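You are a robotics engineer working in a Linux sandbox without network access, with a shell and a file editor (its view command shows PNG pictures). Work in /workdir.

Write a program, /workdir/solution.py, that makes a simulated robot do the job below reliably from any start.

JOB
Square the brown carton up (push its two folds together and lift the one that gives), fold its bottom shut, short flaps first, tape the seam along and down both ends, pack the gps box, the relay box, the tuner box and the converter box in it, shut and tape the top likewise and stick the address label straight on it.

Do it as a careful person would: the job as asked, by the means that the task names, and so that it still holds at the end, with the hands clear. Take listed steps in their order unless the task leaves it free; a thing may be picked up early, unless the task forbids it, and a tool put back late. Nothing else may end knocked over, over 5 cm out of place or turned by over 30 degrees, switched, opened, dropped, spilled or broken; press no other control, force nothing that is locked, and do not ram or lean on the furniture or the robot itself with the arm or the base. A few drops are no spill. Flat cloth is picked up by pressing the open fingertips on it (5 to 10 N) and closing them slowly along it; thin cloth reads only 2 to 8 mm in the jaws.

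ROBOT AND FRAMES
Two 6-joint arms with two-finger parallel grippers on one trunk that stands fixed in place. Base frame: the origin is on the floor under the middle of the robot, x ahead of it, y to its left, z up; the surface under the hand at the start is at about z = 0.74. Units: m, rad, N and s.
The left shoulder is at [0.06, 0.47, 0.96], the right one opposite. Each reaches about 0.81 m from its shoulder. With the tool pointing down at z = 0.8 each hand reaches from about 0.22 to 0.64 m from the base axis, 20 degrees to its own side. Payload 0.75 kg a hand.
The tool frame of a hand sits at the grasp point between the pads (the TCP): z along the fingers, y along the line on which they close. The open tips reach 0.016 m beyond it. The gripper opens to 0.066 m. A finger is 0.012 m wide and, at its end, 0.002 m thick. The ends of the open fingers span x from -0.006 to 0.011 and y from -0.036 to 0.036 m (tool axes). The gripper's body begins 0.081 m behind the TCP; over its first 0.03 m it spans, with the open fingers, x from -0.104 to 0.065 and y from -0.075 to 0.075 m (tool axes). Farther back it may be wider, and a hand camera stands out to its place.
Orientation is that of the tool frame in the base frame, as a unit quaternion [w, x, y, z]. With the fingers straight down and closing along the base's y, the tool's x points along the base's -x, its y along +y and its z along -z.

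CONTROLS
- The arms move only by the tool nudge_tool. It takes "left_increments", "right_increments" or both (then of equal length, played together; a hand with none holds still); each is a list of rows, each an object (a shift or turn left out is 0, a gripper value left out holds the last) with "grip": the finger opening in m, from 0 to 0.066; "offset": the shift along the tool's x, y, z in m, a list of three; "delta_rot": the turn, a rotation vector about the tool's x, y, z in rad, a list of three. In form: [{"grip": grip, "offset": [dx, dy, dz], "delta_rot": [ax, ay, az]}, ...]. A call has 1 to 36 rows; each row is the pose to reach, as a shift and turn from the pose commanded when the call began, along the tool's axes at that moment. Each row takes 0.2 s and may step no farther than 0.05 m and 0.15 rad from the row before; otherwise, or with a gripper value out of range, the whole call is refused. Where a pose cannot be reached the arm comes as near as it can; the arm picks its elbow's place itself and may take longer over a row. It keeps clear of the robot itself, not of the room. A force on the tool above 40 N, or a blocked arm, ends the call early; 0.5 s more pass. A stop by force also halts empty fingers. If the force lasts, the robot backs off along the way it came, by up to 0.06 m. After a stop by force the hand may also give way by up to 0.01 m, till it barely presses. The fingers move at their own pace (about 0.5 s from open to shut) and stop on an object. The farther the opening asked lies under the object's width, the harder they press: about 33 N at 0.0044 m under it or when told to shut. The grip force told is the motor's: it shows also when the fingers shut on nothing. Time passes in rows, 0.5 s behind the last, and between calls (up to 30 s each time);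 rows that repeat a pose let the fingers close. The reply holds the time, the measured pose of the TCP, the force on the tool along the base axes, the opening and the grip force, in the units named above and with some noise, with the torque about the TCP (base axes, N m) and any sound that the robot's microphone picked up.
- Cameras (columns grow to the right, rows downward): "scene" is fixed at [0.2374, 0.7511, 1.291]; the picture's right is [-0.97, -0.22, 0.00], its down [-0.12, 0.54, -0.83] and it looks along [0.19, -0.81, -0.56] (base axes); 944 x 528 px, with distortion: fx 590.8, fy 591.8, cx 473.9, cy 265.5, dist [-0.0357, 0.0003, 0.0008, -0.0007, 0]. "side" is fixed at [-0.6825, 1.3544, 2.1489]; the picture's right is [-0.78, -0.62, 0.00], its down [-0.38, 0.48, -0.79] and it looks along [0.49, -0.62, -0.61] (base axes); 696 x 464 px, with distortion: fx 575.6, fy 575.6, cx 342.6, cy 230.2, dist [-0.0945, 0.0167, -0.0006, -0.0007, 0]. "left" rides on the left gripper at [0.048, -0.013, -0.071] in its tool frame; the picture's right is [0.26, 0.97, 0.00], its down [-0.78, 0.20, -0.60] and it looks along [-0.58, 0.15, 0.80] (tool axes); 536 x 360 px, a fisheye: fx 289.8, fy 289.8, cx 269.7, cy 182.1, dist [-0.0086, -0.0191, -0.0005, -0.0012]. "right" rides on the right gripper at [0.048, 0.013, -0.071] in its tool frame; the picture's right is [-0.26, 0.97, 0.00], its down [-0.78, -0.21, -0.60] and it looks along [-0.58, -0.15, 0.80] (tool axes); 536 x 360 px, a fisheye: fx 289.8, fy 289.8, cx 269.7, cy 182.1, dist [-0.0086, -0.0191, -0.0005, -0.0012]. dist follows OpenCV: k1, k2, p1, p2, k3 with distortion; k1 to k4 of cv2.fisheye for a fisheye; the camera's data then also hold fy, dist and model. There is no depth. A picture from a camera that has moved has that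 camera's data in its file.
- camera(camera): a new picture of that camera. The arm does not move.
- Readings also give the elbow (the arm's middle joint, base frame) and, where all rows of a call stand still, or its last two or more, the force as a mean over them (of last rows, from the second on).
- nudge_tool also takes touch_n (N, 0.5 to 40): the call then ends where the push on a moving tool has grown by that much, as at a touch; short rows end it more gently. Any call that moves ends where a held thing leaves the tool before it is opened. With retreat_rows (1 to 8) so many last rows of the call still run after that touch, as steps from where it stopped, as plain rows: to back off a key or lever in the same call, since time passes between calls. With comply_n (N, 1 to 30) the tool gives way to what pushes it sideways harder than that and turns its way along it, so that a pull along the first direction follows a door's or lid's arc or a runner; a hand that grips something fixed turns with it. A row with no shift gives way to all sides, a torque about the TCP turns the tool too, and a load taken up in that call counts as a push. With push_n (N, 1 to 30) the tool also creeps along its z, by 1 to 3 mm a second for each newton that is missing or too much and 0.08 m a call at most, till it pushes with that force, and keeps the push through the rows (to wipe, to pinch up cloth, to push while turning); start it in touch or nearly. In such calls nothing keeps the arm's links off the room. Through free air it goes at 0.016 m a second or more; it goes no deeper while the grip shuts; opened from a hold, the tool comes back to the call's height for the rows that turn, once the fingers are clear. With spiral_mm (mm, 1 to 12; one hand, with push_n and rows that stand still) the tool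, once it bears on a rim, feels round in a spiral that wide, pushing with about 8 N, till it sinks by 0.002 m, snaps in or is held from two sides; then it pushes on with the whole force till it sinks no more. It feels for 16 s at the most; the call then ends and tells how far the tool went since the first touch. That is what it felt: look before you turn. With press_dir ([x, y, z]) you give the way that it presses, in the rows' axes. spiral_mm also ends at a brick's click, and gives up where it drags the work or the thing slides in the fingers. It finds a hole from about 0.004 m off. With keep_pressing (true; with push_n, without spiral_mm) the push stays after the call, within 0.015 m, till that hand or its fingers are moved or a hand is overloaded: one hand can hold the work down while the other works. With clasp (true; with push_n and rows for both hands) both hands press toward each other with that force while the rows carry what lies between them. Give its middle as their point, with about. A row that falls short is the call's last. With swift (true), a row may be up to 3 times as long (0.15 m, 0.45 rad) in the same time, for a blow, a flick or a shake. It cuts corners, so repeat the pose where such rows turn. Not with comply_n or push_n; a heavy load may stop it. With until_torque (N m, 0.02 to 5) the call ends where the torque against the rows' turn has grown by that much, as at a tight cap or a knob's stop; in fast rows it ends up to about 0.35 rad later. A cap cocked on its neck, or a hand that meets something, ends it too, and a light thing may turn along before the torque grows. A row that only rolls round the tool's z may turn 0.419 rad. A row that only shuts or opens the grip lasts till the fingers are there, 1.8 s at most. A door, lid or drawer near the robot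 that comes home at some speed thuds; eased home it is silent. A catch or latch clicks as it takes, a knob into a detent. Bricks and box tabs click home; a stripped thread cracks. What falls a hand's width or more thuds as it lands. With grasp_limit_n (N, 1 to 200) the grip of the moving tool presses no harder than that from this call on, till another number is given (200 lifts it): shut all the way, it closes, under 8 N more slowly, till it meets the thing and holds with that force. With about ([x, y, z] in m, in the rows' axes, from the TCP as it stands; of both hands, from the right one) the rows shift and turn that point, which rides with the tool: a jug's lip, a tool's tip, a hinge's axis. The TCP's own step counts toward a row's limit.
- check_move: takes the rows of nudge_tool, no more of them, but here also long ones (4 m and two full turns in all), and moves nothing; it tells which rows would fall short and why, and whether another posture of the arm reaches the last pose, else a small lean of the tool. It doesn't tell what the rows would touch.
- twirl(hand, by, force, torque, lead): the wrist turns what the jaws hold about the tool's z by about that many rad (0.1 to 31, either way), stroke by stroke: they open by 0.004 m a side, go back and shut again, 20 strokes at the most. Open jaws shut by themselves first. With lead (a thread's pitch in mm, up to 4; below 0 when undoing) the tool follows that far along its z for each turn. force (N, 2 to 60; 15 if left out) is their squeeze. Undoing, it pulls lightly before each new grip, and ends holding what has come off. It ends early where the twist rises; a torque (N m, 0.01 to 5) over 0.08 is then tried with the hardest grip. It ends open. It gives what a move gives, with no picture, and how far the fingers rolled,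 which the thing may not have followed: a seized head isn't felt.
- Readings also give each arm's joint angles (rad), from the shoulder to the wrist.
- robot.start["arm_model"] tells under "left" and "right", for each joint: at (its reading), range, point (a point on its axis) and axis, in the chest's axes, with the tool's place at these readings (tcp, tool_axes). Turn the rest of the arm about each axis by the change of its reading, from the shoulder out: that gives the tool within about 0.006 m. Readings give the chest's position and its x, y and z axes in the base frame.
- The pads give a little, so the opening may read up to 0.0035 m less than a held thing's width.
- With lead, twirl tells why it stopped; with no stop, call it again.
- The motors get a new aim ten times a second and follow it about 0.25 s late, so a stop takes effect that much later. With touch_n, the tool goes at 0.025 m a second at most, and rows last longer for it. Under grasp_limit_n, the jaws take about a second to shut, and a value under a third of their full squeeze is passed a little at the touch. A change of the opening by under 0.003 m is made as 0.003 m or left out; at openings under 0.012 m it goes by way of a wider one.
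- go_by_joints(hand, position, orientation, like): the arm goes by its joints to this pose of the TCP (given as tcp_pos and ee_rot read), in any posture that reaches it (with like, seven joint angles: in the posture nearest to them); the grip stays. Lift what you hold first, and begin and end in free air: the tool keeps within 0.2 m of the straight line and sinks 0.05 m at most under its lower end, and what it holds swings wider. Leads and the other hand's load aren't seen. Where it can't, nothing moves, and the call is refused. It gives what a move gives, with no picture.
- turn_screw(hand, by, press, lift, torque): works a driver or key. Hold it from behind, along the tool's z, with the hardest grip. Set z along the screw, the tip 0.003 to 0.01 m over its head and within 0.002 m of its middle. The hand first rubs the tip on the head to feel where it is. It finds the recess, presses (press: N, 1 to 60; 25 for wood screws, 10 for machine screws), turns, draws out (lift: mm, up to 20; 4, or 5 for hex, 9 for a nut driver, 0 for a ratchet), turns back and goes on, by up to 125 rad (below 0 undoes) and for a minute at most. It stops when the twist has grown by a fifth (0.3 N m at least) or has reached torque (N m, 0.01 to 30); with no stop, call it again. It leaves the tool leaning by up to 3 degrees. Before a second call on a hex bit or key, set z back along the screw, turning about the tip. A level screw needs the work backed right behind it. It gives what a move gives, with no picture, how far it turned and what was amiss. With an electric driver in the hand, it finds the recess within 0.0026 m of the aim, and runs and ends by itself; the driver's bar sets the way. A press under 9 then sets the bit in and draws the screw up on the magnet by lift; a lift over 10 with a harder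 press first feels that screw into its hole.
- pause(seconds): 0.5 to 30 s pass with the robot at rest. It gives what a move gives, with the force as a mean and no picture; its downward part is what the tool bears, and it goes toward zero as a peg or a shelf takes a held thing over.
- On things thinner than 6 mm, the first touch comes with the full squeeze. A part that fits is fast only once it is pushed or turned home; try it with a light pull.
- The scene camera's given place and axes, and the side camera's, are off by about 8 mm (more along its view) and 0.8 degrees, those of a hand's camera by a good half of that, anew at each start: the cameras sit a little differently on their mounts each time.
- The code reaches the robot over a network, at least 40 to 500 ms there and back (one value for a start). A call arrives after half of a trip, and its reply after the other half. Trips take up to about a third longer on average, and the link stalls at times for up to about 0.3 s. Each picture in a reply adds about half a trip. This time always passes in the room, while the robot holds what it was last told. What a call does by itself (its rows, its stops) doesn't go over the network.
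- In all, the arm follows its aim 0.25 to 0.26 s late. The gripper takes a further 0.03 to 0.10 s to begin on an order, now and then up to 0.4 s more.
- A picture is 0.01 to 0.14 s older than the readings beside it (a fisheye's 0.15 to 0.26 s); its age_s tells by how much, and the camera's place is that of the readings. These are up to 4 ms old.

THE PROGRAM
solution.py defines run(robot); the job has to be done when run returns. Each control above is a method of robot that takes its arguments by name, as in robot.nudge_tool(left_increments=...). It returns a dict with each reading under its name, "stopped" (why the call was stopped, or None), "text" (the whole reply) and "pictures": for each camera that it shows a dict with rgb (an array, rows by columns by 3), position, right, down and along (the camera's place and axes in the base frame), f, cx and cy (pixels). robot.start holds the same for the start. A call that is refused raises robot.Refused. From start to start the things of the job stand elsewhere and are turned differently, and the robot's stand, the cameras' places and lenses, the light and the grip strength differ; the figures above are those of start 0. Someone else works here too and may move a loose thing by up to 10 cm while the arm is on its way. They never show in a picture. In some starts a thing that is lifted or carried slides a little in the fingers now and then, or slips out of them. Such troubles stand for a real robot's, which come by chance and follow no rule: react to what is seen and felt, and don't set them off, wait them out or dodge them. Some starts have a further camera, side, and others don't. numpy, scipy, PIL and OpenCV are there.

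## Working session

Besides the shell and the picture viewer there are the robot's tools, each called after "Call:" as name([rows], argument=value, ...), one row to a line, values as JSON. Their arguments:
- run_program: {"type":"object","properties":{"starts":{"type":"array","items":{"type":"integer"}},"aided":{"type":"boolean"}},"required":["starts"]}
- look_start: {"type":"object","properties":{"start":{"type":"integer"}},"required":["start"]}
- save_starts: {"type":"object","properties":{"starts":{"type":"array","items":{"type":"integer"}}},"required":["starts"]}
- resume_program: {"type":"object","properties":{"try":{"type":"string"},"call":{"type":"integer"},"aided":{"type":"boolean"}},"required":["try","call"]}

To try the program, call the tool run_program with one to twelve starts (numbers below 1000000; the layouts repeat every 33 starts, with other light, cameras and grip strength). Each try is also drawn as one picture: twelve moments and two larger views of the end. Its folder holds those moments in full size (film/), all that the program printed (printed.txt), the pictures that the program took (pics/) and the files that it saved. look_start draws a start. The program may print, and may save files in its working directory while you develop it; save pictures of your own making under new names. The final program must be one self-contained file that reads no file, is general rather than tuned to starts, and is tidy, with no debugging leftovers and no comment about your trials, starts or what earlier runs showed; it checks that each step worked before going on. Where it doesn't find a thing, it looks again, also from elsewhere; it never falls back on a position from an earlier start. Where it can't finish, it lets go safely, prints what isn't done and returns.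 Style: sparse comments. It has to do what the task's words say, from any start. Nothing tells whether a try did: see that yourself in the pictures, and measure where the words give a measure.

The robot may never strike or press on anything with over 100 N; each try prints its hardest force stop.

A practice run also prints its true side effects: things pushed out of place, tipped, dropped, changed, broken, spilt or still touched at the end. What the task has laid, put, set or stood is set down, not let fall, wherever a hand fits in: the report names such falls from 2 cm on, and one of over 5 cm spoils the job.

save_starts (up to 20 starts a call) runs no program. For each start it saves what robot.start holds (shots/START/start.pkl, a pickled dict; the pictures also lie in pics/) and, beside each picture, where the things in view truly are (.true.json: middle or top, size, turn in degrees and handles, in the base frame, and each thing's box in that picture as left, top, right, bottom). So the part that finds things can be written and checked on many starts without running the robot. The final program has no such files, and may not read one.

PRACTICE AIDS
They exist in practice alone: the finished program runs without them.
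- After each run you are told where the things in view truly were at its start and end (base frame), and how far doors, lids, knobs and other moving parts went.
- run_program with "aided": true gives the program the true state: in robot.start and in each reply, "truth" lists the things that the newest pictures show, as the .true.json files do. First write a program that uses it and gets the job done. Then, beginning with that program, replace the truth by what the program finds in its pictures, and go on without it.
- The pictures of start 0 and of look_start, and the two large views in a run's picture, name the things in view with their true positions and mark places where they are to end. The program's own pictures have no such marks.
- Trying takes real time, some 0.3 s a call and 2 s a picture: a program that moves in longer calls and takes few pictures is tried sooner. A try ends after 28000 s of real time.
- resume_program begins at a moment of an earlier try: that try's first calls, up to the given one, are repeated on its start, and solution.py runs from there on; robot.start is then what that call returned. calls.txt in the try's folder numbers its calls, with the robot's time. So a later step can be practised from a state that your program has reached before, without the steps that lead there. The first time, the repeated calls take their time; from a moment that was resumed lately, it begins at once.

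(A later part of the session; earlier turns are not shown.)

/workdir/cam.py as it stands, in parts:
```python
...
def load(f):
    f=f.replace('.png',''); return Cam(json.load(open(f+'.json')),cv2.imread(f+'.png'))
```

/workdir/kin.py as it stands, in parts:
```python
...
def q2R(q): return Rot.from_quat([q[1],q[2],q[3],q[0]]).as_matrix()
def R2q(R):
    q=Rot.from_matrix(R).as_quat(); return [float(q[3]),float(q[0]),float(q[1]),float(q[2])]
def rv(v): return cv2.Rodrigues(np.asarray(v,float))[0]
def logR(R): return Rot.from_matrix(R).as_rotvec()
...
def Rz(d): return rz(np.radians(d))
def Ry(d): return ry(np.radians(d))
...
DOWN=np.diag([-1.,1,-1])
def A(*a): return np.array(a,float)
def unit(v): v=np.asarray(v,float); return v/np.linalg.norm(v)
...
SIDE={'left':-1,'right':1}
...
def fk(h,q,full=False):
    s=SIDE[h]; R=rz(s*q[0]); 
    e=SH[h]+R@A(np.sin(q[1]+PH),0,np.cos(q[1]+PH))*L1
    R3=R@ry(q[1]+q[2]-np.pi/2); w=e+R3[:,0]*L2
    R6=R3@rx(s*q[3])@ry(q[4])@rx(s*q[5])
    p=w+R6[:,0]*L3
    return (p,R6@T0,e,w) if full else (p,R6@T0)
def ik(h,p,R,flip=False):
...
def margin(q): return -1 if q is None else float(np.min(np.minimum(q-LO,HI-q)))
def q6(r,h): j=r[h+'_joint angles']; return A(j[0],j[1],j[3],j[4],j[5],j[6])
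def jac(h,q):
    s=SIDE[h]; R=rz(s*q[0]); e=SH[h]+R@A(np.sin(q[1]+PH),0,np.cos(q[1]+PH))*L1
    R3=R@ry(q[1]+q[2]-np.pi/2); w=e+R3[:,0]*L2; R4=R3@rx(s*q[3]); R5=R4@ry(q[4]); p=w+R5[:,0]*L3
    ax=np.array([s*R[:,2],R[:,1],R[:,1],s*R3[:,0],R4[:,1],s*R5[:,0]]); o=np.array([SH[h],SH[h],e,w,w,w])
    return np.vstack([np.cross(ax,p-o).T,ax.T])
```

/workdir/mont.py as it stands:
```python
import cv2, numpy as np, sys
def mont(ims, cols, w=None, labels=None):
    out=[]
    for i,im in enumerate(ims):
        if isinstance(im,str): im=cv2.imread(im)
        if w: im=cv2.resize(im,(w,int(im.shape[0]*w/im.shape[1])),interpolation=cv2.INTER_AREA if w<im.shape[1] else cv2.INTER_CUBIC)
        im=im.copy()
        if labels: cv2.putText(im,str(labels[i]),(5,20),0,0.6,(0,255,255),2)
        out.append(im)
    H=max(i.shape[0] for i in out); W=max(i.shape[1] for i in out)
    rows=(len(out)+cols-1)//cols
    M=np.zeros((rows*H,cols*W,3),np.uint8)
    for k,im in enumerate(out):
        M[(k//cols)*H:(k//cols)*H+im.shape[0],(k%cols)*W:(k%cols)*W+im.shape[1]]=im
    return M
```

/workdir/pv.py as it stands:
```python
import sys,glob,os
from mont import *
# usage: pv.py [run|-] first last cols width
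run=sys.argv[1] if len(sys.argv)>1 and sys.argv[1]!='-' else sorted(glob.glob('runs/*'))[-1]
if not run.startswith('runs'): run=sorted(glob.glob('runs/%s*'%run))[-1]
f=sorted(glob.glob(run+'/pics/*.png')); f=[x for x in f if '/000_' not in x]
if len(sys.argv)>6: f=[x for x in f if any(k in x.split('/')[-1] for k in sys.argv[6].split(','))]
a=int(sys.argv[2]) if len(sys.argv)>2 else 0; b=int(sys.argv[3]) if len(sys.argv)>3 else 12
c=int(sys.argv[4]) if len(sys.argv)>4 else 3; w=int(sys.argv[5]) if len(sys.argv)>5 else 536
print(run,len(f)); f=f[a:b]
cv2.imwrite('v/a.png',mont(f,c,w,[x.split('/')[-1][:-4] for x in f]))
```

```bash
cd /workdir; cat > lay.py <<'E'
import json,glob
from kin import *
def things(s):
    T={}
    for f in glob.glob('shots/%d/pics/*.true.json'%s):
        for t in json.load(open(f))['things']: T[t['name']]=t
    return T
if __name__=='__main__':
  for s in range(33):
    T=things(s); o='%2d '%s
    for n in ['brown carton','red tape gun','label feeder','black order tray','carton leaflet']:
        t=T.get(n); o+=' | '+('%.3f %.3f %4.0f'%(t['centre'][0],t['centre'][1],t['yaw']) if t else '-')
    print(o)
  print(list(things(0)))
  for n in ['red tape gun','label feeder','carton leaflet']: print(things(0)[n])
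E
python3 lay.py; ls v; cat runs/013_start29/printed.txt | head -40
```

```text
 0  | 0.408 -0.013  -90 | - | - | 0.409 0.299  -81 | -
 1  | 0.462 0.041  -86 | 0.431 -0.304   -2 | - | 0.430 0.321  106 | -
 2  | 0.441 -0.091  -72 | 0.544 -0.408   -6 | - | - | -
 3  | 0.408 -0.013  -90 | - | - | 0.417 0.337  149 | -
 4  | 0.407 0.009  -67 | - | - | 0.428 0.305   -9 | -
 5  | 0.408 0.037  -90 | - | - | 0.428 0.371  -86 | -
 6  | 0.452 0.061  -92 | - | - | 0.521 0.390   72 | -
 7  | 0.374 0.021  -82 | 0.448 -0.290   -8 | - | - | -
 8  | 0.479 0.061  -84 | - | - | 0.503 0.346   75 | -
 9  | 0.496 0.020  -86 | 0.559 -0.290   -7 | - | 0.532 0.320   17 | -
10  | 0.401 0.036  -80 | - | - | 0.427 0.328 -167 | -
11  | 0.449 0.025  -98 | - | - | 0.464 0.337  146 | -
12  | 0.452 0.027  -91 | - | - | 0.522 0.364   24 | -
13  | 0.456 0.022  -82 | - | - | 0.430 0.394   78 | -
14  | 0.410 -0.009  -94 | - | - | 0.409 0.336   87 | -
15  | 0.408 -0.063  -90 | - | - | 0.358 0.266 -178 | -
16  | 0.479 0.068  -99 | - | - | 0.527 0.384  126 | -
17  | 0.479 0.036  -91 | - | - | 0.533 0.348  -39 | -
18  | 0.408 0.037  -90 | - | - | 0.414 0.322 -119 | -
19  | 0.405 0.036  -89 | - | - | 0.473 0.339 -178 | -
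20  | 0.379 0.019  -94 | - | - | 0.432 0.359  154 | -
21  | 0.411 0.030  -74 | - | - | 0.413 0.378  -21 | -
22  | 0.362 0.055  -78 | - | - | 0.429 0.394 -164 | -
23  | 0.362 0.028  -66 | - | - | 0.434 0.351 -136 | -
24  | 0.490 0.031 -100 | - | - | - | -
25  | 0.404 0.039  -77 | - | - | 0.462 0.375  -20 | -
26  | 0.402 0.056  -92 | - | - | 0.422 0.354  132 | -
27  | 0.348 0.038  -92 | - | - | 0.388 0.370  -10 | -
28  | 0.421 -0.009  -76 | - | - | 0.481 0.294  -95 | -
29  | 0.458 0.037  -90 | - | - | - | -
30  | 0.404 -0.030  -76 | 0.413 -0.374    0 | - | - | -
31  | 0.388 0.038 -103 | - | - | 0.423 0.354   28 | -
32  | 0.465 0.043  -97 | - | - | 0.512 0.382 -139 | -
['brown carton', 'gps box', 'brown carton inside', 'relay box', 'tuner box', 'converter box', 'address label', 'black order tray', 'brown carton front bottom flap', 'brown carton left wall', 'brown carton left bottom flap', 'brown carton back bottom flap', 'brown carton left top flap', 'brown carton back wall', 'brown carton front top flap', 'brown carton back top flap']
a.png
b.png
m0.png
m1.png
m2.png
left t 31.7 p [0.3362 0.0333 0.7618] err [ 1.6 -2.7 12.9] rerr [-0.9 -0.4  0.1] F [-1.2, 3.7, 1.6] w 0.0
right t 35.1 p [ 0.4399 -0.2412  0.7567] err [ -0.1 -15.1   3.2] rerr [-0.3  1.3 -1.9] F [-19.4, -17.1, 25.6] w 0.0
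    kw=178.0 lw=2.0 [([0.458, 0.037, 0.742], -90.0, 0)]
right t 37.0 p [ 0.438  -0.2184  0.7596] err [-2.  -1.1 -5.9] rerr [-0.4  0.5  0.2] F [-0.3, -0.5, 0.3] w 0.0
    kw=178.0 lw=2.0 [([0.459, 0.048, 0.742], -91.0, 0)]
right t 38.7 p [ 0.4386 -0.2153  0.7673] err [ -1.4   1.  -10. ] rerr [-0.4  0.6 -0.1] F [2.6, 0.7, -2.3] w 0.0
    kw=178.0 lw=2.0 [([0.46, 0.05, 0.742], -92.0, 0)]
right t 42.4 p [ 0.4382 -0.21    0.7916] err [-1.8  1.3 -8.8] rerr [-0.6  0.6  0.1] F [3.4, 1.8, -3.2] w 0.0
    kw=178.0 lw=2.0 [([0.46, 0.05, 0.742], -92.0, 0)]
right t 44.6 p [ 0.4379 -0.2011  0.8112] err [ -2.1   1.1 -10.7] rerr [-0.5  0.7  0.4] F [2.3, 2.5, -2.6] w 0.0
    kw=178.0 lw=2.0 [([0.46, 0.05, 0.742], -92.0, 0)]
right t 47.2 p [ 0.4365 -0.1818  0.8383] err [ -3.5  -0.1 -11.4] rerr [-0.8  1.   0.2] F [-0.1, 0.4, -2.3] w 0.0
    kw=178.0 lw=2.0 [([0.46, 0.05, 0.742], -92.0, 0)]
right t 51.4 p [ 0.4372 -0.1568  0.8579] err [ -2.8  -2.5 -12.7] rerr [-0.8  1.4 -0.3] F [0.8, 0.7, -2.4] w 0.0
    kw=178.0 lw=2.0 [([0.46, 0.05, 0.742], -92.0, 0)]
right t 54.1 p [ 0.4383 -0.1244  0.8796] err [-1.7 -2.5 -3.4] rerr [-0.2 -0.  -0.2] F [-3.6, -1.3, 1.2] w 0.0
    kw=178.0 lw=2.0 [([0.46, 0.05, 0.742], -92.0, 0)]
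right t 56.9 p [ 0.4377 -0.0877  0.8831] err [-2.3 -0.8 -2.9] rerr [-0.5 -0.1 -0.4] F [-2.4, -1.6, 1.1] w 0.0
    kw=178.0 lw=2.0 [([0.46, 0.05, 0.742], -92.0, 0)]
right t 61.0 p [ 0.4406 -0.211   0.9022] err [ 0.6  1.3 -8.1] rerr [-0.2  0.2 -0.2] F [4.8, 1.8, -0.9] w 0.0
    kw=178.0 lw=2.0 [([0.46, 0.05, 0.742], -92.0, 0)]
    kw=178.0 lw=2.0 [([0.46, 0.05, 0.742], -92.0, 0)]Traceback (most recent call last):
  File "/workdir/lay.py", line 15, in <module>
    for n in ['red tape gun','label feeder','carton leaflet']: print(things(0)[n])
                                                                     ~~~~~~~~~^^^
KeyError: 'red tape gun'
```

```bash
cd /workdir; cat > an1.py <<'E'
import pickle
from kin import *
for run in ['014_start0','014_start8']:
    L=pickle.load(open('runs/%s/log.pkl'%run,'rb'))
    for h in SIDE:
        print(run,h)
        D=[];T=[];V=[];Q=[]
        prev=None
        for r,c in L:
            qm=q6(r,h); qc=ik(h,*c[h])
            w=np.r_[r[h+'_ft_force'],r[h+'_wrist_torque']]
            if prev is not None:
                D.append(qm-qc); T.append(jac(h,qm).T@w); V.append(qc-prev); Q.append(qm)
            prev=qc
        D=np.array(D);T=np.array(T);V=np.array(V)
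        for j in range(6):
            X=np.c_[T[:,j],np.ones(len(T))]; k,*_=np.linalg.lstsq(X,D[:,j],rcond=None); res=D[:,j]-X@k
            X2=np.c_[np.tanh(V[:,j]/0.02),np.ones(len(T))]; k2,*_=np.linalg.lstsq(X2,D[:,j],rcond=None); res2=D[:,j]-X2@k2
            X3=np.c_[np.tanh(V[:,j]/0.02),np.ones(len(T))]; k3,*_=np.linalg.lstsq(X3,T[:,j],rcond=None)
            print(j,'K %.0f off %.1f res %.1f | fric %.1f off %.1f res %.1f | sd %.1f | tau fric %.2f off %.2f'%(1/k[0],k[1]*1e3,res.std()*1e3,k2[0]*1e3,k2[1]*1e3,res2.std()*1e3,D[:,j].std()*1e3,*k3))
print(L[5][0])
E
python3 an1.py; cat runs/014_start0/printed.txt; head -5 runs/014_start0/calls.txt
```

```text
014_start0 left
0 K 289 off -1.1 res 3.6 | fric -2.3 off -1.4 res 3.2 | sd 3.7 | tau fric -0.06 off -0.07
1 K -958 off 5.4 res 10.6 | fric -9.0 off 4.3 res 6.9 | sd 10.6 | tau fric 0.02 off 0.16
2 K 225 off -1.3 res 8.0 | fric -5.8 off -0.6 res 8.2 | sd 9.6 | tau fric -1.24 off 0.16
3 K -189 off 5.9 res 5.1 | fric -2.5 off 6.0 res 4.8 | sd 5.2 | tau fric 0.00 off -0.03
4 K 1747 off 4.1 res 6.9 | fric -4.5 off 3.2 res 5.6 | sd 6.9 | tau fric 0.18 off -0.03
5 K -91 off -4.6 res 6.1 | fric -3.8 off -4.1 res 4.9 | sd 6.1 | tau fric 0.01 off 0.00
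014_start0 right
0 K -18320 off -5.0 res 3.5 | fric -1.9 off -4.8 res 3.1 | sd 3.5 | tau fric -0.13 off 0.01
1 K -129 off 4.5 res 11.2 | fric -10.8 off 2.2 res 6.4 | sd 11.7 | tau fric 0.16 off 0.18
2 K 162 off 5.5 res 5.3 | fric -9.7 off 6.4 res 4.2 | sd 10.1 | tau fric -1.38 off 0.12
3 K 55 off 13.5 res 5.3 | fric -2.2 off 13.7 res 5.4 | sd 5.7 | tau fric -0.01 off 0.01
4 K -370 off -0.6 res 4.9 | fric -4.5 off -1.0 res 3.5 | sd 5.5 | tau fric 0.55 off -0.02
5 K 103 off -7.3 res 6.6 | fric -3.9 off -7.1 res 5.6 | sd 6.6 | tau fric 0.00 off -0.00
014_start8 left
0 K 434 off -0.4 res 2.9 | fric -1.4 off -0.3 res 2.7 | sd 2.9 | tau fric -0.02 off 0.07
1 K 302 off 6.9 res 11.3 | fric -10.0 off 6.3 res 7.0 | sd 11.4 | tau fric -0.01 off 0.14
2 K 221 off -1.6 res 8.1 | fric -5.7 off -1.2 res 8.0 | sd 9.4 | tau fric -1.08 off 0.06
3 K -98 off 1.4 res 4.8 | fric -1.4 off 1.2 res 4.8 | sd 4.9 | tau fric -0.02 off 0.01
4 K 1824 off 1.3 res 6.5 | fric -4.0 off 0.5 res 5.4 | sd 6.6 | tau fric 0.15 off -0.09
5 K -25 off -1.9 res 5.0 | fric -2.2 off -1.6 res 4.7 | sd 5.1 | tau fric 0.01 off -0.00
014_start8 right
0 K 425 off -3.9 res 3.7 | fric -1.6 off -3.8 res 3.5 | sd 3.7 | tau fric -0.06 off -0.00
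1 K -126 off 1.8 res 10.9 | fric -11.0 off -0.3 res 5.9 | sd 11.6 | tau fric 0.21 off 0.15
2 K 177 off 6.0 res 5.6 | fric -9.4 off 6.6 res 4.6 | sd 10.0 | tau fric -1.48 off 0.08
3 K 160 off 10.8 res 7.5 | fric -1.7 off 10.9 res 7.4 | sd 7.5 | tau fric 0.01 off 0.01
4 K -382 off -0.6 res 5.5 | fric -4.7 off -1.0 res 4.1 | sd 6.0 | tau fric 0.61 off -0.02
5 K 11 off -4.4 res 8.3 | fric -3.7 off -4.2 res 7.9 | sd 8.6 | tau fric 0.01 off -0.00
{'stopped': None, 't': 11.1, 'left_tcp_pos': [0.4371, 0.3753, 1.0652], 'left_ee_rot': [0.105, 0.129, 0.985, -0.042], 'left_ft_force': [-2.9, 0.7, -2.2], 'left_wrist_torque': [-0.06, -0.06, -0.02], 'left_gripper_width': 0.066, 'left_gripper_force': 0.2, 'left_joint angles': [0.211, -0.045, 0.0, 1.625, 0.068, 1.347, -0.058], 'left_elbow': [0.1048, 0.46, 1.2619], 'right_tcp_pos': [0.4485, -0.222, 0.972], 'right_ee_rot': [0.242, -0.398, 0.867, 0.175], 'right_ft_force': [-4.1, -2.0, -0.3], 'right_wrist_torque': [0.01, 0.1, 0.04], 'right_gripper_width': 0.066, 'right_gripper_force': 0.2, 'right_joint angles': [0.421, 0.096, 0.0, 1.874, 0.529, 0.733, -0.757], 'right_elbow': [0.1401, -0.434, 1.253], "left joints allow a turn about the tool's z of": [2.967, -2.967], "right joints allow a turn about the tool's z of": [3.84, -2.269], 'chest position': [0.0001, -0.0002, 0.9601], 'chest axes': [[1.0, 0.0, 0.0], [0.0, 1.0, 0.0], [0.0, 0.0, 1.0]]}
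147.40549421310425
t: 111.1 left_tcp_pos: [0.5473, 0.2061, 0.9315] left_ee_rot: [0.5473, 0.2061, 0.9315] [0.5477 0.2057 0.9359] []
t: 112.1 left_tcp_pos: [0.5471, 0.2062, 0.9311] left_ee_rot: [0.492, -0.2987, 1.0153] [ 0.4923 -0.299   1.0188] []
1 4.1 s nudge_tool
2 5.4 s nudge_tool
3 6.5 s nudge_tool
4 9.7 s nudge_tool
5 10.8 s nudge_tool
```

```bash
cd /workdir; cat > an1.py <<'E'
import pickle
from kin import *
from scipy.optimize import least_squares
for run in ['014_start0','014_start8']:
    L=pickle.load(open('runs/%s/log.pkl'%run,'rb'))
    S=pickle.load(open('shots/%s/start.pkl'%run.split('start')[1],'rb'))
    for h in SIDE:
        p0=np.array(S[h+'_tcp_pos'])
        Qm=np.array([ik(h,np.array(r[h+'_tcp_pos']),q2R(r[h+'_ee_rot'])) for r,c in L])
        def model(x):
            E=rv(x[:3]); Qc=np.array([ik(h,p0+x[3:6]+E@(c[h][0]-p0),E@c[h][1]) for r,c in L])
            V=np.diff(Qc,axis=0); D=(Qm-Qc)[1:]
            return V,D,Qc
        def f(x):
            V,D,Qc=model(x)
            return np.r_[((D+x[6:12]*np.tanh(V/0.015)-x[12:18])*1e3).ravel(),x[12:18]*300]
        x=least_squares(f,np.zeros(18)).x
        V,D,Qc=model(x)
        res=f(x)[:-6].reshape(-1,6)
        print(run,h,'E',(x[:6]*1e3).round(1),'fric',(x[6:12]*1e3).round(1),'off',(x[12:]*1e3).round(1),'res',res.std(0).round(1))
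        print('   true cmd0',p0+x[3:6],R2q(rv(x[:3])@q2R(S[h+'_ee_rot'])))
        if run=='014_start0' and h=='right':
            for i in range(30): print((V[i]*1e3).round(0),(D[i]*1e3).round(1),Qc[i+1].round(2))
E
python3 an1.py
```

```text
014_start0 left E [-12.9 -15.3   1.1   1.9  -1.    8.9] fric [2.3 9.4 6.8 3.4 4.  3.3] off [ 0.  13.4 13.7  0.2 -1.7 -1.7] res [2.7 5.3 3.6 3.3 4.  4.7]
   true cmd0 [0.3786 0.1791 1.0098] [0.002644226183372604, 0.0004563318130808296, 0.9999953309802732, -0.0014621377572992262]
014_start0 right E [18.8 -5.4 -1.1  0.   0.2  9.3] fric [ 2.4 10.9  9.9  1.9  4.2  3. ] off [ 0.  12.1 11.8 -2.3 -4.4  0.2] res [3.  6.1 4.  3.6 3.5 4.7]
   true cmd0 [ 0.2828 -0.0534  1.0396] [-0.0012841419252415023, -0.002484233303072043, 0.9999932222086455, 0.0023948071284009983]
[ 16.  20. -23.  18. -12. -23.] [ 0.7 -0.6 22.  -6.8 -3.1  6.5] [ 0.34  0.22  1.54  0.04  1.36 -1.54]
[  7. -35.  56.  -6. -16.   1.] [-1.4 25.   4.5 -1.7 -4.6  7. ] [ 0.35  0.18  1.59  0.03  1.34 -1.54]
[  24.  -85.  294.  520. -570.  669.] [ -5.3  27.6   1.6   0.7   0.8 -14.9] [ 0.37  0.1   1.89  0.55  0.77 -0.87]
[ 10. -49.  62.  66. -24. -88.] [-3.7 22.6  2.2 -3.2  2.3 -1.8] [ 0.38  0.05  1.95  0.62  0.75 -0.95]
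[ 39.  45. -88. -80. -20. 194.] [-5.5  3.7 17.1  3.4  3.3 -7.1] [ 0.42  0.09  1.86  0.54  0.73 -0.76]
[ -57.  268. -627. -451.  536.  905.] [ 3.6  2.3 20.8 -5.2 -5.7 -1.2] [0.37 0.36 1.24 0.08 1.26 0.15]
[ 40. -10.  28.   8. -33. -44.] [-0.7 14.3 -4.9 -2.7  4.7  4.1] [0.41 0.35 1.26 0.09 1.23 0.1 ]
[ 25.  60. -93. -26.  59.  26.] [ -3.8   2.5  23.5   2.9 -13.7  -1.2] [0.43 0.41 1.17 0.07 1.29 0.13]
[ -30.  -12. -107.  -44.  397. -409.] [  0.4  15.3  20.8   1.9 -10.2   3.4] [ 0.4   0.4   1.06  0.02  1.69 -0.28]
[-14. -40. 119.  -6. -98. -61.] [ 3.8 32.9 -3.   0.7  7.5  7.6] [ 0.39  0.36  1.18  0.02  1.59 -0.34]
[ 13.  93. -53.   3. -29. -16.] [-3.3 -1.9 29.5 -0.5 -9.5  4.4] [ 0.4   0.45  1.13  0.02  1.56 -0.36]
[ -77. -754. 1330.   98. -955.  120.] [ -1.6  16.1   1.1   3.3   0.7 -10.1] [ 0.32 -0.3   2.46  0.12  0.6  -0.24]
[ -85.  -36.  -55.   32.  139. -125.] [-0.2 11.  19.  -1.9 -5.1 -5.3] [ 0.24 -0.34  2.41  0.15  0.74 -0.36]
[ 30. -70.  60. -40.  23.  86.] [ 1.7  9.4  3.  -3.7 -7.5  2.8] [ 0.27 -0.41  2.47  0.11  0.77 -0.28]
[   9.  121. -351. -103.  494. 1213.] [ 8.  -2.2 20.5 -6.2 -9.1  0.1] [ 0.28 -0.29  2.11  0.01  1.26  0.94]
[ 54. -58.  17.  -2.  46.  26.] [-4.2 11.2  4.1 -0.5 -8.  -4.3] [ 0.33 -0.34  2.13  0.    1.31  0.96]
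[ 39. -18.  16. -15. -26. 170.] [-2.9 16.1  4.2  0.4 -4.1 -0.2] [ 0.37 -0.36  2.15 -0.01  1.28  1.13]
[  158.   365.  -441.   -73.   -73. -1117.] [-2.   4.6 16.  -4.8  0.2  7.8] [ 0.53  0.    1.71 -0.08  1.21  0.02]
[  15. -116.   78.    9.   68.    3.] [-2.1 18.9  6.3 -4.9 -8.3  3.5] [ 0.54 -0.11  1.79 -0.08  1.28  0.02]
[-10.  20. -68.  10.  75.  46.] [ 4.6 -1.8 20.6 -2.  -4.8 -2.5] [ 0.53 -0.09  1.72 -0.07  1.35  0.07]
[ 140.  184.  279.   69. -280. -807.] [-6.3 -1.   4.6 -2.8 -1.  -1.8] [ 0.67  0.09  2.    0.    1.07 -0.74]
[ 15. -53.  68.  12. -59.  85.] [-4.6 23.7 -1.1 -4.2  1.6 -2.6] [ 0.69  0.04  2.06  0.02  1.01 -0.66]
[ -9. -60. 107.  13. -87. -93.] [ 1.4 23.7 -4.1 -5.2  2.9  1.5] [ 0.68 -0.02  2.17  0.03  0.92 -0.75]
[-292.  336. -922.  -13.  637. 1182.] [  0.4   1.5  22.7  -1.1 -12.   -8.8] [0.39 0.31 1.25 0.02 1.56 0.43]
[ 14.  41. -52. -10.  53.  -8.] [ -4.4   1.4  21.    0.6 -11.    1.3] [0.4  0.35 1.2  0.01 1.61 0.42]
[-13.  30.  -2.  -9.   4. -28.] [  0.1  -1.   21.7   4.3 -11.3   2.7] [ 0.39  0.38  1.2  -0.    1.62  0.4 ]
[ 274.  -55.   89.   50. -268. -458.] [ 2.1 29.3  4.3 -8.3 -0.6  8.4] [ 0.66  0.33  1.28  0.05  1.35 -0.06]
[-20.  -5.  10. -11.  53.   4.] [-0.4 25.7  8.5  2.6 -8.3 -1.9] [ 0.64  0.32  1.29  0.04  1.4  -0.06]
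[  3. -42.  33.  16. -37.  36.] [-1.  27.5  3.4 -4.8  0.4  2.5] [ 0.65  0.28  1.33  0.05  1.37 -0.02]
[ 187. -670. 1084. -562. -939.  304.] [ -9.1  14.6   1.5  10.6   0.5 -13.4] [ 0.83 -0.39  2.41 -0.51  0.43  0.28]
014_start8 left E [-11.9 -17.6   0.8   0.1  -0.3   8. ] fric [ 1.6 10.3  6.9  3.2  3.2  1.9] off [ 0.  17.9 12.4 -2.3 -4.8 -0.4] res [2.3 5.8 4.7 3.1 3.9 4.6]
   true cmd0 [0.3836 0.3093 1.0802] [0.001791282638875866, 0.0006304952140864387, 0.9999963369476096, -0.0019286973986910737]
014_start8 right E [ 21.9 -18.8  -0.5  -1.   -0.2  14.2] fric [ 2.  10.6  9.3  1.8  4.1  3.2] off [-0.  23.6  9.3 -1.  -2.4  1.7] res [2.  5.7 4.5 3.  3.7 4.3]
   true cmd0 [ 0.3463 -0.0579  1.0313] [0.004420119443086079, -0.0027453259520301213, 0.9999787114958243, 0.003937294080571322]
```

```bash
cd /workdir; cat > lib1.py <<'E'
CAMP={'left':A(0.048,-0.013,-0.071),'right':A(0.048,0.013,-0.071)}
CAMA={'left':unit([-0.58,0.15,0.80]),'right':unit([-0.58,-0.15,0.80])}
HANDS=('left','right')
SAG=A(0,0.013,0.011,0,-0.002,0); FRIC=A(0.0022,0.0095,0.008,0.002,0.004,0.003)
def aim(h,target,dist,R):
    return np.asarray(target)-R@(CAMP[h]+CAMA[h]*dist),R
def tool(az,pitch,roll=0):
    return Rz(az)@Ry(pitch-90)@DOWN@Rz(roll)
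def tip(p,R,g=None):
    return (A(*p)-R[:,2]*0.016,R)+(() if g is None else (g,))
def near_ik(h,p,R,q0):
    best=None
    for f in (0,1):
        q=ik(h,p,R,f)
        if q is None: return None
        if best is None or np.abs(q-q0).sum()<np.abs(best-q0).sum(): best=q
    return best
class Unreachable(Exception): pass
class Bot:
    def __init__(s,robot,sync=True):
        s.r=robot; s.log=[]; s.last=robot.start; s.cmd={}; s.goal={}; s.slip={}; s.q={}; s.bias={}; s.truth={}
        s.note(robot.start)
        for h in HANDS:
            s.bias[h]=np.zeros(3); s.lost(h)
            if sync: s.sync(h)
    def note(s,r):
        for t in r.get('truth',[]): s.truth[t['name']]=t
    def meas(s,h): return np.array(s.last[h+'_tcp_pos']), q2R(s.last[h+'_ee_rot'])
    def lost(s,h):
        s.cmd[h]=s.goal[h]=s.meas(h); s.q[h]=q6(s.last,h); s.slip[h]=np.zeros(6)
    def sync(s,h):
        s.lost(h); p,R=fk(h,s.q[h]-SAG)
        s.last=s.r.go_by_joints(hand=h,position=p.tolist(),orientation=R2q(R),like=s.last[h+'_joint angles']); s.cmd[h]=(p,R)
    def comp(s,h,p,R):
        q=near_ik(h,p+s.bias[h],R,s.q[h])
        if q is None or margin(q)<0: raise Unreachable('%s %s %s'%(h,p,q))
        s.slip[h]=np.clip(s.slip[h]+(q-s.q[h])/0.004,-1,1); s.q[h]=q
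        return fk(h,q-SAG+FRIC*s.slip[h])
    def play(s,path,verbose=True,**opts):
        N=max(len(v) for v in path.values())
        for h in path: path[h]=path[h]+[path[h][-1]]*(N-len(path[h]))
        for a in range(0,N,36):
            kw=dict(opts)
            for h in path:
                p0,R0=s.cmd[h]; rows=[]
                for p,R,g in path[h][a:a+36]:
                    s.goal[h]=(p,R); s.cmd[h]=p,R=s.comp(h,p,R)
                    row={'offset':(R0.T@(p-p0)).tolist(),'delta_rot':logR(R0.T@R).tolist()}
                    if g is not None: row['grip']=float(g)
                    rows.append(row)
                kw[h+'_increments']=rows
            s.last=s.r.nudge_tool(**kw); s.note(s.last)
            s.log.append(({k:v for k,v in s.last.items() if k not in('text','pictures','truth')},dict(s.cmd),dict(s.goal),dict(s.slip),list(path)))
            extra={k:v for k,v in s.last.items() if k not in s.r.start and 'allow a turn' not in k and 'mean' not in k}
            if extra: print('EXTRA',extra)
            if s.last['stopped'] or any('out of reach' in k for k in extra):
                print('STOPPED',s.last['stopped'])
                for h in path: s.lost(h)
                break
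        if verbose:
            for h in path: s.show(h)
        return s.last
    def show(s,h):
        p,R=s.meas(h); pc,Rc=s.goal[h]
        print(' ',h[0],'t',s.last['t'],'p',p,'err',((p-pc)*1000).round(1),'rerr',np.degrees(logR(R@Rc.T)).round(1),'F',s.last[h+'_ft_force'],'w',s.last[h+'_gripper_width'])
    def path(s,step=0.03,rstep=0.11,hold=1,verbose=True,opts={},**tg):
        cur={h:s.goal[h] for h in tg}; rows={h:[] for h in tg}
        for k in range(max(map(len,tg.values()))):
            W={h:v[min(k,len(v)-1)] for h,v in tg.items()}
            n=max([1]+[int(np.ceil(max(np.linalg.norm(w[0]-cur[h][0])/step,np.linalg.norm(logR(cur[h][1].T@w[1]))/rstep)-1e-6)) for h,w in W.items()])
            for h,(p,R,*g) in W.items():
                p0,R0=cur[h]; w=logR(R0.T@R)
                rows[h]+=[(p0+(p-p0)*i/n,R0@rv(w*i/n),g[0] if g else None) for i in range(1,n+1)]; cur[h]=(p,R)
        for h in rows: rows[h]+=[rows[h][-1]]*hold
        return s.play(rows,verbose,**opts)
    def move(s,step=0.03,rstep=0.11,hold=1,verbose=True,opts={},**tg):
        return s.path(step,rstep,hold,verbose,opts,**{h:[w] for h,w in tg.items()})
    def settle(s,*hands,n=2,tol=0.0012):
        for i in range(n):
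            tg={}
            for h in hands:
                e=s.goal[h][0]-s.meas(h)[0]
                if np.linalg.norm(e)>tol: s.bias[h]=np.clip(s.bias[h]+0.7*e,-0.012,0.012); tg[h]=s.goal[h]
            if not tg: break
            s.move(verbose=False,**tg)
        for h in hands: s.show(h)
    def rel(s,h,d,R=None,g=None): return (s.goal[h][0]+A(*d),s.goal[h][1] if R is None else R)+(() if g is None else (g,))
    def save(s):
        import pickle; pickle.dump(s.log,open('log.pkl','wb'))
    def cam(s,*names):
        for n in names: r=s.r.camera(camera=n); s.note(r)
        return r
    def carton(s):
        T=s.last.get('truth',[])
        print('     >',' '.join('%s=%s'%(''.join(w[0] for w in t['name'].split()[2:]) if 'back' not in t['name'] else 'k'+''.join(w[0] for w in t['name'].split()[3:]),t['now']) for t in sorted(T,key=lambda t:t['name']) if 'now' in t and abs(t['now'])>0.5),[(t['centre'],t['yaw'],t['tilt']) for t in T if t['name']=='brown carton'])
E
cat > mk <<'E'
#!/bin/bash
cat kin.py lib1.py $@ > solution.py
E
chmod +x mk
cat > e1.py <<'E'
def run(robot):
    b=Bot(robot)
    c=A(*b.truth['brown carton']['centre']); x=c[0]; yl=c[1]+0.11; yr=c[1]-0.26
    RL=tool(-90,75); RR=tool(90,60)
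    b.move(left=tip((x,yl+0.03,0.80),RL,0),right=tip((x,yr-0.025,0.80),RR,0))
    b.cam('scene')
    b.move(step=0.01,left=tip((x,yl+0.02,0.748),RL),right=tip((x,yr-0.02,0.750),RR))
    b.settle('left','right')
    for i in range(3):
        b.move(left=b.rel('left',(0,0,-0.003)),right=b.rel('right',(0,0,-0.003)))
    b.cam('left','right')
    b.save()
E
./mk e1.py
```

```text
(no output)
```

Call:
run_program(starts=[29], aided=true)

```text
start 29: the program ran to its end; ended at 18 s after 12 calls; force stops 0; side effects: pc gun is still touched; picture: runs/015_start29/film.png
truly, at the start (base frame, m): brown carton middle [0.458, 0.037, 0.742], turned -90.0 degrees; gps box middle [0.409, 0.356, 0.76], turned -73.0 degrees; brown carton inside top [0.413, 0.037, 0.818], turned -90.0 degrees; relay box middle [0.442, 0.272, 0.757], turned -73.0 degrees; tuner box middle [0.526, 0.394, 0.756], turned -73.0 degrees; converter box middle [0.559, 0.307, 0.762], turned -73.0 degrees; address label middle [0.392, -0.478, 0.815], turned -90.0 degrees; brown carton back bottom flap middle [0.369, -0.113, 0.751], turned to 0.0 degrees (shut 90.0, open 0.0); brown carton right bottom flap middle [0.373, -0.148, 0.744], turned to -0.0 degrees (shut 90.0, open 0.0); brown carton back wall middle [0.458, -0.113, 0.751], turned to 178.0 degrees (shut 90.0, open 0.0); brown carton front bottom flap middle [0.369, 0.037, 0.742], turned to 0.0 degrees (shut 90.0, open 0.0); brown carton left bottom flap middle [0.373, 0.072, 0.748], turned to 0.0 degrees (shut 90.0, open 0.0); brown carton left wall middle [0.458, 0.072, 0.748], turned to 2.0 degrees (shut 90.0, open 0.0); brown carton back top flap middle [0.547, -0.113, 0.751], turned to 0.0 degrees (shut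 90.0, open 0.0); brown carton front top flap middle [0.547, 0.037, 0.742], turned to 0.0 degrees (shut 90.0, open 0.0); brown carton left top flap middle [0.543, 0.072, 0.748], turned to 0.0 degrees (shut 90.0, open 0.0)
truly, at the end (base frame, m): brown carton middle [0.458, 0.037, 0.742], turned -90.0 degrees; gps box middle [0.409, 0.356, 0.76], turned -73.0 degrees; brown carton inside top [0.413, 0.037, 0.818], turned -90.0 degrees; relay box middle [0.442, 0.272, 0.757], turned -73.0 degrees; tuner box middle [0.526, 0.394, 0.756], turned -73.0 degrees; converter box middle [0.559, 0.307, 0.762], turned -73.0 degrees; address label middle [0.392, -0.478, 0.815], turned -90.0 degrees; red tape gun middle [0.49, -0.324, 0.772], turned -1.0 degrees; brown carton left wall middle [0.458, 0.072, 0.748], turned to 2.0 degrees (shut 90.0, open 0.0); brown carton right wall middle [0.458, -0.148, 0.744], turned to 2.0 degrees (shut 90.0, open 0.0); brown carton left top flap middle [0.543, 0.072, 0.748], turned to 0.0 degrees (shut 90.0, open 0.0); brown carton right top flap middle [0.543, -0.148, 0.744], turned to -0.0 degrees (shut 90.0, open 0.0); brown carton left bottom flap middle [0.373, 0.072, 0.748], turned to 0.0 degrees (shut 90.0, open 0.0); brown carton back wall middle [0.458, -0.113, 0.751], turned to 178.0 degrees (shut 90.0, open 0.0); brown carton right bottom flap middle [0.373, -0.148, 0.744], turned to -0.0 degrees (shut 90.0, open 0.0); brown carton back top flap middle [0.547, -0.113, 0.751], turned to 0.0 degrees (shut 90.0, open 0.0)
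truly, parts that move: brown carton back bottom flap turns from 90 (shut) to 0 (open) degrees: 0 at the start, 0 to 0 on the way, 0 at the end; brown carton right bottom flap turns from 90 (shut) to 0 (open) degrees: -0 at the start, -0 to -0 on the way, -0 at the end; brown carton back wall turns from 90 (shut) to 0 (open) degrees: 178 at the start, 178 to 178 on the way, 178 at the end; brown carton front bottom flap turns from 90 (shut) to 0 (open) degrees: 0 at the start, 0 to 0 on the way, 0 at the end; brown carton left bottom flap turns from 90 (shut) to 0 (open) degrees: 0 at the start, 0 to 0 on the way, 0 at the end; brown carton left wall turns from 90 (shut) to 0 (open) degrees: 2 at the start, 2 to 2 on the way, 2 at the end; brown carton back top flap turns from 90 (shut) to 0 (open) degrees: 0 at the start, 0 to 0 on the way, 0 at the end; brown carton front top flap turns from 90 (shut) to 0 (open) degrees: 0 at the start, 0 to 0 on the way, 0 at the end
  l t 6.5 p [0.4597 0.1815 0.8137] err [ 1.7  0.4 -1.8] rerr [-0.  -0.1  0. ] F [-3.4, 1.4, 1.2] w 0.0
  r t 6.5 p [ 0.4573 -0.2569  0.8165] err [-0.7 -0.9  2.6] rerr [-0.1 -0.2 -0.3] F [-4.9, -0.9, 1.3] w 0.0
  l t 9.7 p [0.4585 0.1707 0.7629] err [ 0.5 -0.4 -0.6] rerr [-0.  -0.2  0.2] F [-3.7, 3.1, 1.3] w 0.0
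  r t 9.7 p [ 0.4587 -0.2442  0.7696] err [0.7 6.8 5.7] rerr [ 0.5 -1.   1.1] F [-4.5, 0.6, 8.2] w 0.0
  l t 12.4 p [0.459  0.1703 0.763 ] err [ 1.  -0.8 -0.5] rerr [-0.1 -0.3  0.2] F [-2.5, 2.0, 1.6] w 0.0
  r t 12.4 p [ 0.4584 -0.2441  0.7686] err [0.4 6.9 4.7] rerr [ 1.  -2.1  2.7] F [0.2, 4.9, 15.1] w 0.0
  l t 13.8 p [0.459  0.1704 0.7604] err [ 1.  -0.7 -0.1] rerr [-0.1 -0.1  0.2] F [-2.0, 2.5, 1.3] w 0.0
  r t 13.8 p [ 0.4583 -0.2442  0.7684] err [0.3 6.8 7.5] rerr [ 1.1 -2.2  2.8] F [-4.0, 2.6, 18.6] w 0.0
  l t 15.2 p [0.459  0.1703 0.758 ] err [ 1.  -0.8  0.5] rerr [-0.1 -0.1  0.2] F [-2.4, 1.5, 2.0] w 0.0
  r t 15.2 p [ 0.4585 -0.2436  0.7681] err [ 0.5  7.4 10.2] rerr [ 1.2 -2.2  2.8] F [-10.5, 1.1, 25.7] w 0.0
  l t 16.6 p [0.4599 0.1698 0.7564] err [ 1.9 -1.3  1.9] rerr [-0.2 -0.4  0.1] F [-1.4, 1.3, 1.9] w 0.0
  r t 16.6 p [ 0.4612 -0.2439  0.7675] err [ 3.2  7.1 12.6] rerr [ 1.4 -2.9  2.6] F [-10.3, -0.2, 26.8] w 0.0
```

```bash
cd /workdir; cat > e1.py <<'E'
def run(robot):
    b=Bot(robot)
    c=A(*b.truth['brown carton']['centre']); x=c[0]-0.005; yl=c[1]+0.11; yr=c[1]-0.26
    RL=tool(-90,75); RR=tool(90,55)
    b.move(left=tip((x,yl+0.03,0.80),RL,0),right=tip((x,yr-0.015,0.80),RR,0))
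    b.cam('scene')
    b.move(step=0.01,left=tip((x,yl+0.015,0.748),RL),right=tip((x,yr-0.015,0.750),RR))
    for i in range(4):
        b.move(left=b.rel('left',(0,0,-0.002)),right=b.rel('right',(0,0,-0.002)))
    b.cam('left','right')
    for i in range(4):
        b.move(step=0.003,left=b.rel('left',(0,-0.005,0)),right=b.rel('right',(0,0.005,0))); b.carton()
    b.cam('left','right','scene')
    for i in range(5):
        b.move(step=0.004,right=b.rel('right',(0,0.002*i,0.012))); b.carton()
    b.cam('left','right','scene')
    b.save()
E
./mk e1.py
```

```text
(no output)
```

Call:
run_program(starts=[0], aided=true)

```text
start 0: the program ran to its end; ended at 30 s after 26 calls; force stops 0; side effects: none; picture: runs/016_start0/film.png
truly, at the start (base frame, m): brown carton middle [0.408, -0.013, 0.742], turned -90.0 degrees; gps box middle [0.335, 0.333, 0.76], turned -81.0 degrees; brown carton inside top [0.363, -0.013, 0.818], turned -90.0 degrees; relay box middle [0.357, 0.245, 0.757], turned -81.0 degrees; tuner box middle [0.456, 0.355, 0.756], turned -81.0 degrees; converter box middle [0.477, 0.264, 0.762], turned -81.0 degrees; address label middle [0.342, -0.528, 0.815], turned -90.0 degrees; black order tray middle [0.409, 0.299, 0.747], turned -81.0 degrees; brown carton front bottom flap middle [0.319, -0.013, 0.742], turned to 0.0 degrees (shut 90.0, open 0.0); brown carton left wall middle [0.408, 0.022, 0.748], turned to 2.0 degrees (shut 90.0, open 0.0); brown carton left bottom flap middle [0.323, 0.022, 0.748], turned to 0.0 degrees (shut 90.0, open 0.0); brown carton back bottom flap middle [0.319, -0.163, 0.751], turned to 0.0 degrees (shut 90.0, open 0.0); brown carton left top flap middle [0.493, 0.022, 0.748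], turned to 0.0 degrees (shut 90.0, open 0.0); brown carton back wall middle [0.408, -0.163, 0.751], turned to 178.0 degrees (shut 90.0, open 0.0); brown carton front top flap middle [0.497, -0.013, 0.742], turned to 0.0 degrees (shut 90.0, open 0.0); brown carton back top flap middle [0.497, -0.163, 0.751], turned to 0.0 degrees (shut 90.0, open 0.0)
truly, at the end (base frame, m): brown carton middle [0.408, -0.013, 0.742], turned -90.0 degrees; gps box middle [0.335, 0.333, 0.76], turned -81.0 degrees; brown carton inside top [0.363, -0.013, 0.818], turned -90.0 degrees; relay box middle [0.357, 0.245, 0.757], turned -81.0 degrees; tuner box middle [0.456, 0.355, 0.756], turned -81.0 degrees; converter box middle [0.477, 0.264, 0.762], turned -81.0 degrees; address label middle [0.342, -0.528, 0.815], turned -90.0 degrees; brown carton left wall middle [0.408, 0.022, 0.748], turned to 2.0 degrees (shut 90.0, open 0.0); brown carton right wall middle [0.408, -0.198, 0.744], turned to 2.0 degrees (shut 90.0, open 0.0); brown carton back wall middle [0.408, -0.163, 0.751], turned to 178.0 degrees (shut 90.0, open 0.0); brown carton left top flap middle [0.493, 0.022, 0.748], turned to 0.0 degrees (shut 90.0, open 0.0); brown carton left bottom flap middle [0.323, 0.022, 0.748], turned to 0.0 degrees (shut 90.0, open 0.0); brown carton right top flap middle [0.493, -0.198, 0.744], turned to -0.0 degrees (shut 90.0, open 0.0); brown carton right bottom flap middle [0.323, -0.198, 0.744], turned to -0.0 degrees (shut 90.0, open 0.0); red tape gun middle [0.443, -0.373, 0.769], turned -2.0 degrees; brown carton back top flap middle [0.497, -0.163, 0.751], turned to 0.0 degrees (shut 90.0, open 0.0)
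truly, parts that move: brown carton front bottom flap turns from 90 (shut) to 0 (open) degrees: 0 at the start, 0 to 0 on the way, 0 at the end; brown carton left wall turns from 90 (shut) to 0 (open) degrees: 2 at the start, 2 to 2 on the way, 2 at the end; brown carton left bottom flap turns from 90 (shut) to 0 (open) degrees: 0 at the start, 0 to 0 on the way, 0 at the end; brown carton back bottom flap turns from 90 (shut) to 0 (open) degrees: 0 at the start, 0 to 0 on the way, 0 at the end; brown carton left top flap turns from 90 (shut) to 0 (open) degrees: 0 at the start, 0 to 0 on the way, 0 at the end; brown carton back wall turns from 90 (shut) to 0 (open) degrees: 178 at the start, 178 to 178 on the way, 178 at the end; brown carton front top flap turns from 90 (shut) to 0 (open) degrees: 0 at the start, 0 to 0 on the way, 0 at the end; brown carton back top flap turns from 90 (shut) to 0 (open) degrees: 0 at the start, 0 to 0 on the way, 0 at the end
 p [ 0.4073 -0.2915  0.7663] err [4.3 5.7 7.2] rerr [ 0.8 -1.2  1.1] F [-8.6, -1.6, 16.6] w 0.0
  l t 11.8 p [0.4062 0.1142 0.7594] err [ 3.2 -1.9  1.9] rerr [-0.3 -0.4 -0.3] F [-1.0, 0.6, 2.3] w 0.0
  r t 11.8 p [ 0.4083 -0.2914  0.7662] err [5.3 5.8 9.1] rerr [ 0.9 -1.3  1. ] F [-7.9, -0.9, 19.2] w 0.0
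  l t 13.0 p [0.4063 0.1142 0.7593] err [ 3.3 -1.9  3.8] rerr [-0.4 -0.4 -0.3] F [-3.2, 3.6, 3.3] w 0.0
  r t 13.0 p [ 0.4091 -0.2912  0.7662] err [ 6.1  6.  11.1] rerr [ 1.  -1.6  1.2] F [-9.4, -1.3, 22.0] w 0.0
  l t 14.9 p [0.4065 0.114  0.7592] err [3.5 2.9 3.7] rerr [ 0.  -0.1  0.7] F [-7.3, 9.8, 10.1] w 0.0
  r t 14.9 p [ 0.4119 -0.2902  0.7658] err [ 8.9  2.  10.7] rerr [ 0.9 -1.9  0.7] F [-8.6, -2.8, 21.1] w 0.0
     > kw=178.0 lw=2.0 rw=2.0 [([0.408, -0.013, 0.742], -90.0, 0)]
  l t 16.3 p [0.4084 0.1109 0.7594] err [5.4 4.8 3.9] rerr [0.2 0.2 0.6] F [-6.4, 9.5, 8.8] w 0.0
  r t 16.3 p [ 0.4142 -0.288   0.7658] err [11.2 -0.8 10.7] rerr [ 0.9 -2.  -0.1] F [-7.7, -5.2, 22.4] w 0.0
     > kw=178.0 lw=2.0 rw=2.0 [([0.408, -0.013, 0.742], -90.0, 0)]
  l t 17.6 p [0.4092 0.1096 0.7591] err [6.2 8.5 3.6] rerr [0.2 0.3 0.9] F [-8.6, 10.6, 11.6] w 0.0
  r t 17.6 p [ 0.4148 -0.2854  0.7654] err [11.8 -3.2 10.3] rerr [ 0.9 -1.9 -0.4] F [-7.6, -5.5, 21.2] w 0.0
     > kw=178.0 lw=2.0 rw=2.0 [([0.408, -0.013, 0.742], -90.0, 0)]
  l t 18.9 p [0.4107 0.1066 0.7591] err [ 7.7 10.5  3.6] rerr [0.4 0.4 1.1] F [-7.5, 12.3, 13.0] w 0.0
  r t 18.9 p [ 0.4163 -0.283   0.7651] err [13.3 -5.8 10. ] rerr [ 0.7 -2.  -0.8] F [-5.6, -6.0, 19.3] w 0.0
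     > kw=178.0 lw=2.0 rw=2.0 [([0.408, -0.013, 0.742], -90.0, 0)]
  r t 21.5 p [ 0.4058 -0.2771  0.7671] err [ 2.8  0.1 -0. ] rerr [ 0.2 -0.3 -0.1] F [3.0, 0.7, -2.3] w 0.0
     > kw=178.0 lw=2.0 rw=2.0 [([0.408, -0.013, 0.742], -90.0, 0)]
  r t 23.2 p [ 0.4037 -0.275   0.7778] err [ 0.7  0.2 -1.3] rerr [-0.2  0.2  0.2] F [2.6, 0.0, -3.7] w 0.0
     > kw=178.0 lw=2.0 rw=2.0 [([0.408, -0.013, 0.742], -90.0, 0)]
  r t 25.0 p [ 0.4033 -0.2716  0.7893] err [ 0.3 -0.4 -1.8] rerr [-0.   0.2  0.1] F [1.2, 0.1, -3.4] w 0.0
     > kw=178.0 lw=2.0 rw=2.0 [([0.408, -0.013, 0.742], -90.0, 0)]
  r t 26.7 p [ 0.4042 -0.2654  0.8012] err [ 1.2 -0.2 -1.9] rerr [-0.2  0.   0.2] F [-0.4, -0.5, -3.0] w 0.0
     > kw=178.0 lw=2.0 rw=2.0 [([0.408, -0.013, 0.742], -90.0, 0)]
  r t 28.4 p [ 0.404  -0.2572  0.8142] err [ 1.  -0.  -0.9] rerr [-0.3 -0.   0.2] F [-1.1, -0.3, -3.0] w 0.0
     > kw=178.0 lw=2.0 rw=2.0 [([0.408, -0.013, 0.742], -90.0, 0)]
```

```bash
cd /workdir; head -12 runs/016_start0/printed.txt; python3 pv.py - 0 12 3 536
```

```text
  l t 6.0 p [0.4035 0.1292 0.816 ] err [ 0.5 -1.9  0.5] rerr [-0.2 -0.4 -0.2] F [-0.9, 1.3, 1.4] w 0.0
  r t 6.0 p [ 0.4034 -0.2975  0.8148] err [ 0.4 -0.3  1.7] rerr [ 0.2 -0.3 -0.3] F [-3.8, -0.3, 1.8] w 0.0
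  l t 8.4 p [0.4051 0.1152 0.7642] err [ 2.1 -0.9  0.7] rerr [-0.1 -0.  -0.3] F [-2.7, 2.4, 2.2] w 0.0
  r t 8.4 p [ 0.406  -0.2921  0.7674] err [3.  5.1 4.3] rerr [ 0.6 -1.   1. ] F [-3.5, 2.0, 7.9] w 0.0
  l t 9.6 p [0.4056 0.1147 0.7632] err [ 2.6 -1.4  1.7] rerr [-0.2 -0.1 -0.3] F [-1.5, 1.8, 2.0] w 0.0
  r t 9.6 p [ 0.4067 -0.2918  0.7663] err [3.7 5.4 5.2] rerr [ 0.6 -1.1  1.1] F [-5.4, 0.1, 10.5] w 0.0
  l t 10.7 p [0.4059 0.1145 0.7615] err [ 2.9 -1.6  2. ] rerr [-0.2 -0.3 -0.2] F [-1.5, 2.1, 1.5] w 0.0
  r t 10.7 p [ 0.4073 -0.2915  0.7663] err [4.3 5.7 7.2] rerr [ 0.8 -1.2  1.1] F [-8.6, -1.6, 16.6] w 0.0
  l t 11.8 p [0.4062 0.1142 0.7594] err [ 3.2 -1.9  1.9] rerr [-0.3 -0.4 -0.3] F [-1.0, 0.6, 2.3] w 0.0
  r t 11.8 p [ 0.4083 -0.2914  0.7662] err [5.3 5.8 9.1] rerr [ 0.9 -1.3  1. ] F [-7.9, -0.9, 19.2] w 0.0
  l t 13.0 p [0.4063 0.1142 0.7593] err [ 3.3 -1.9  3.8] rerr [-0.4 -0.4 -0.3] F [-3.2, 3.6, 3.3] w 0.0
  r t 13.0 p [ 0.4091 -0.2912  0.7662] err [ 6.1  6.  11.1] rerr [ 1.  -1.6  1.2] F [-9.4, -1.3, 22.0] w 0.0
runs/016_start0 9
```

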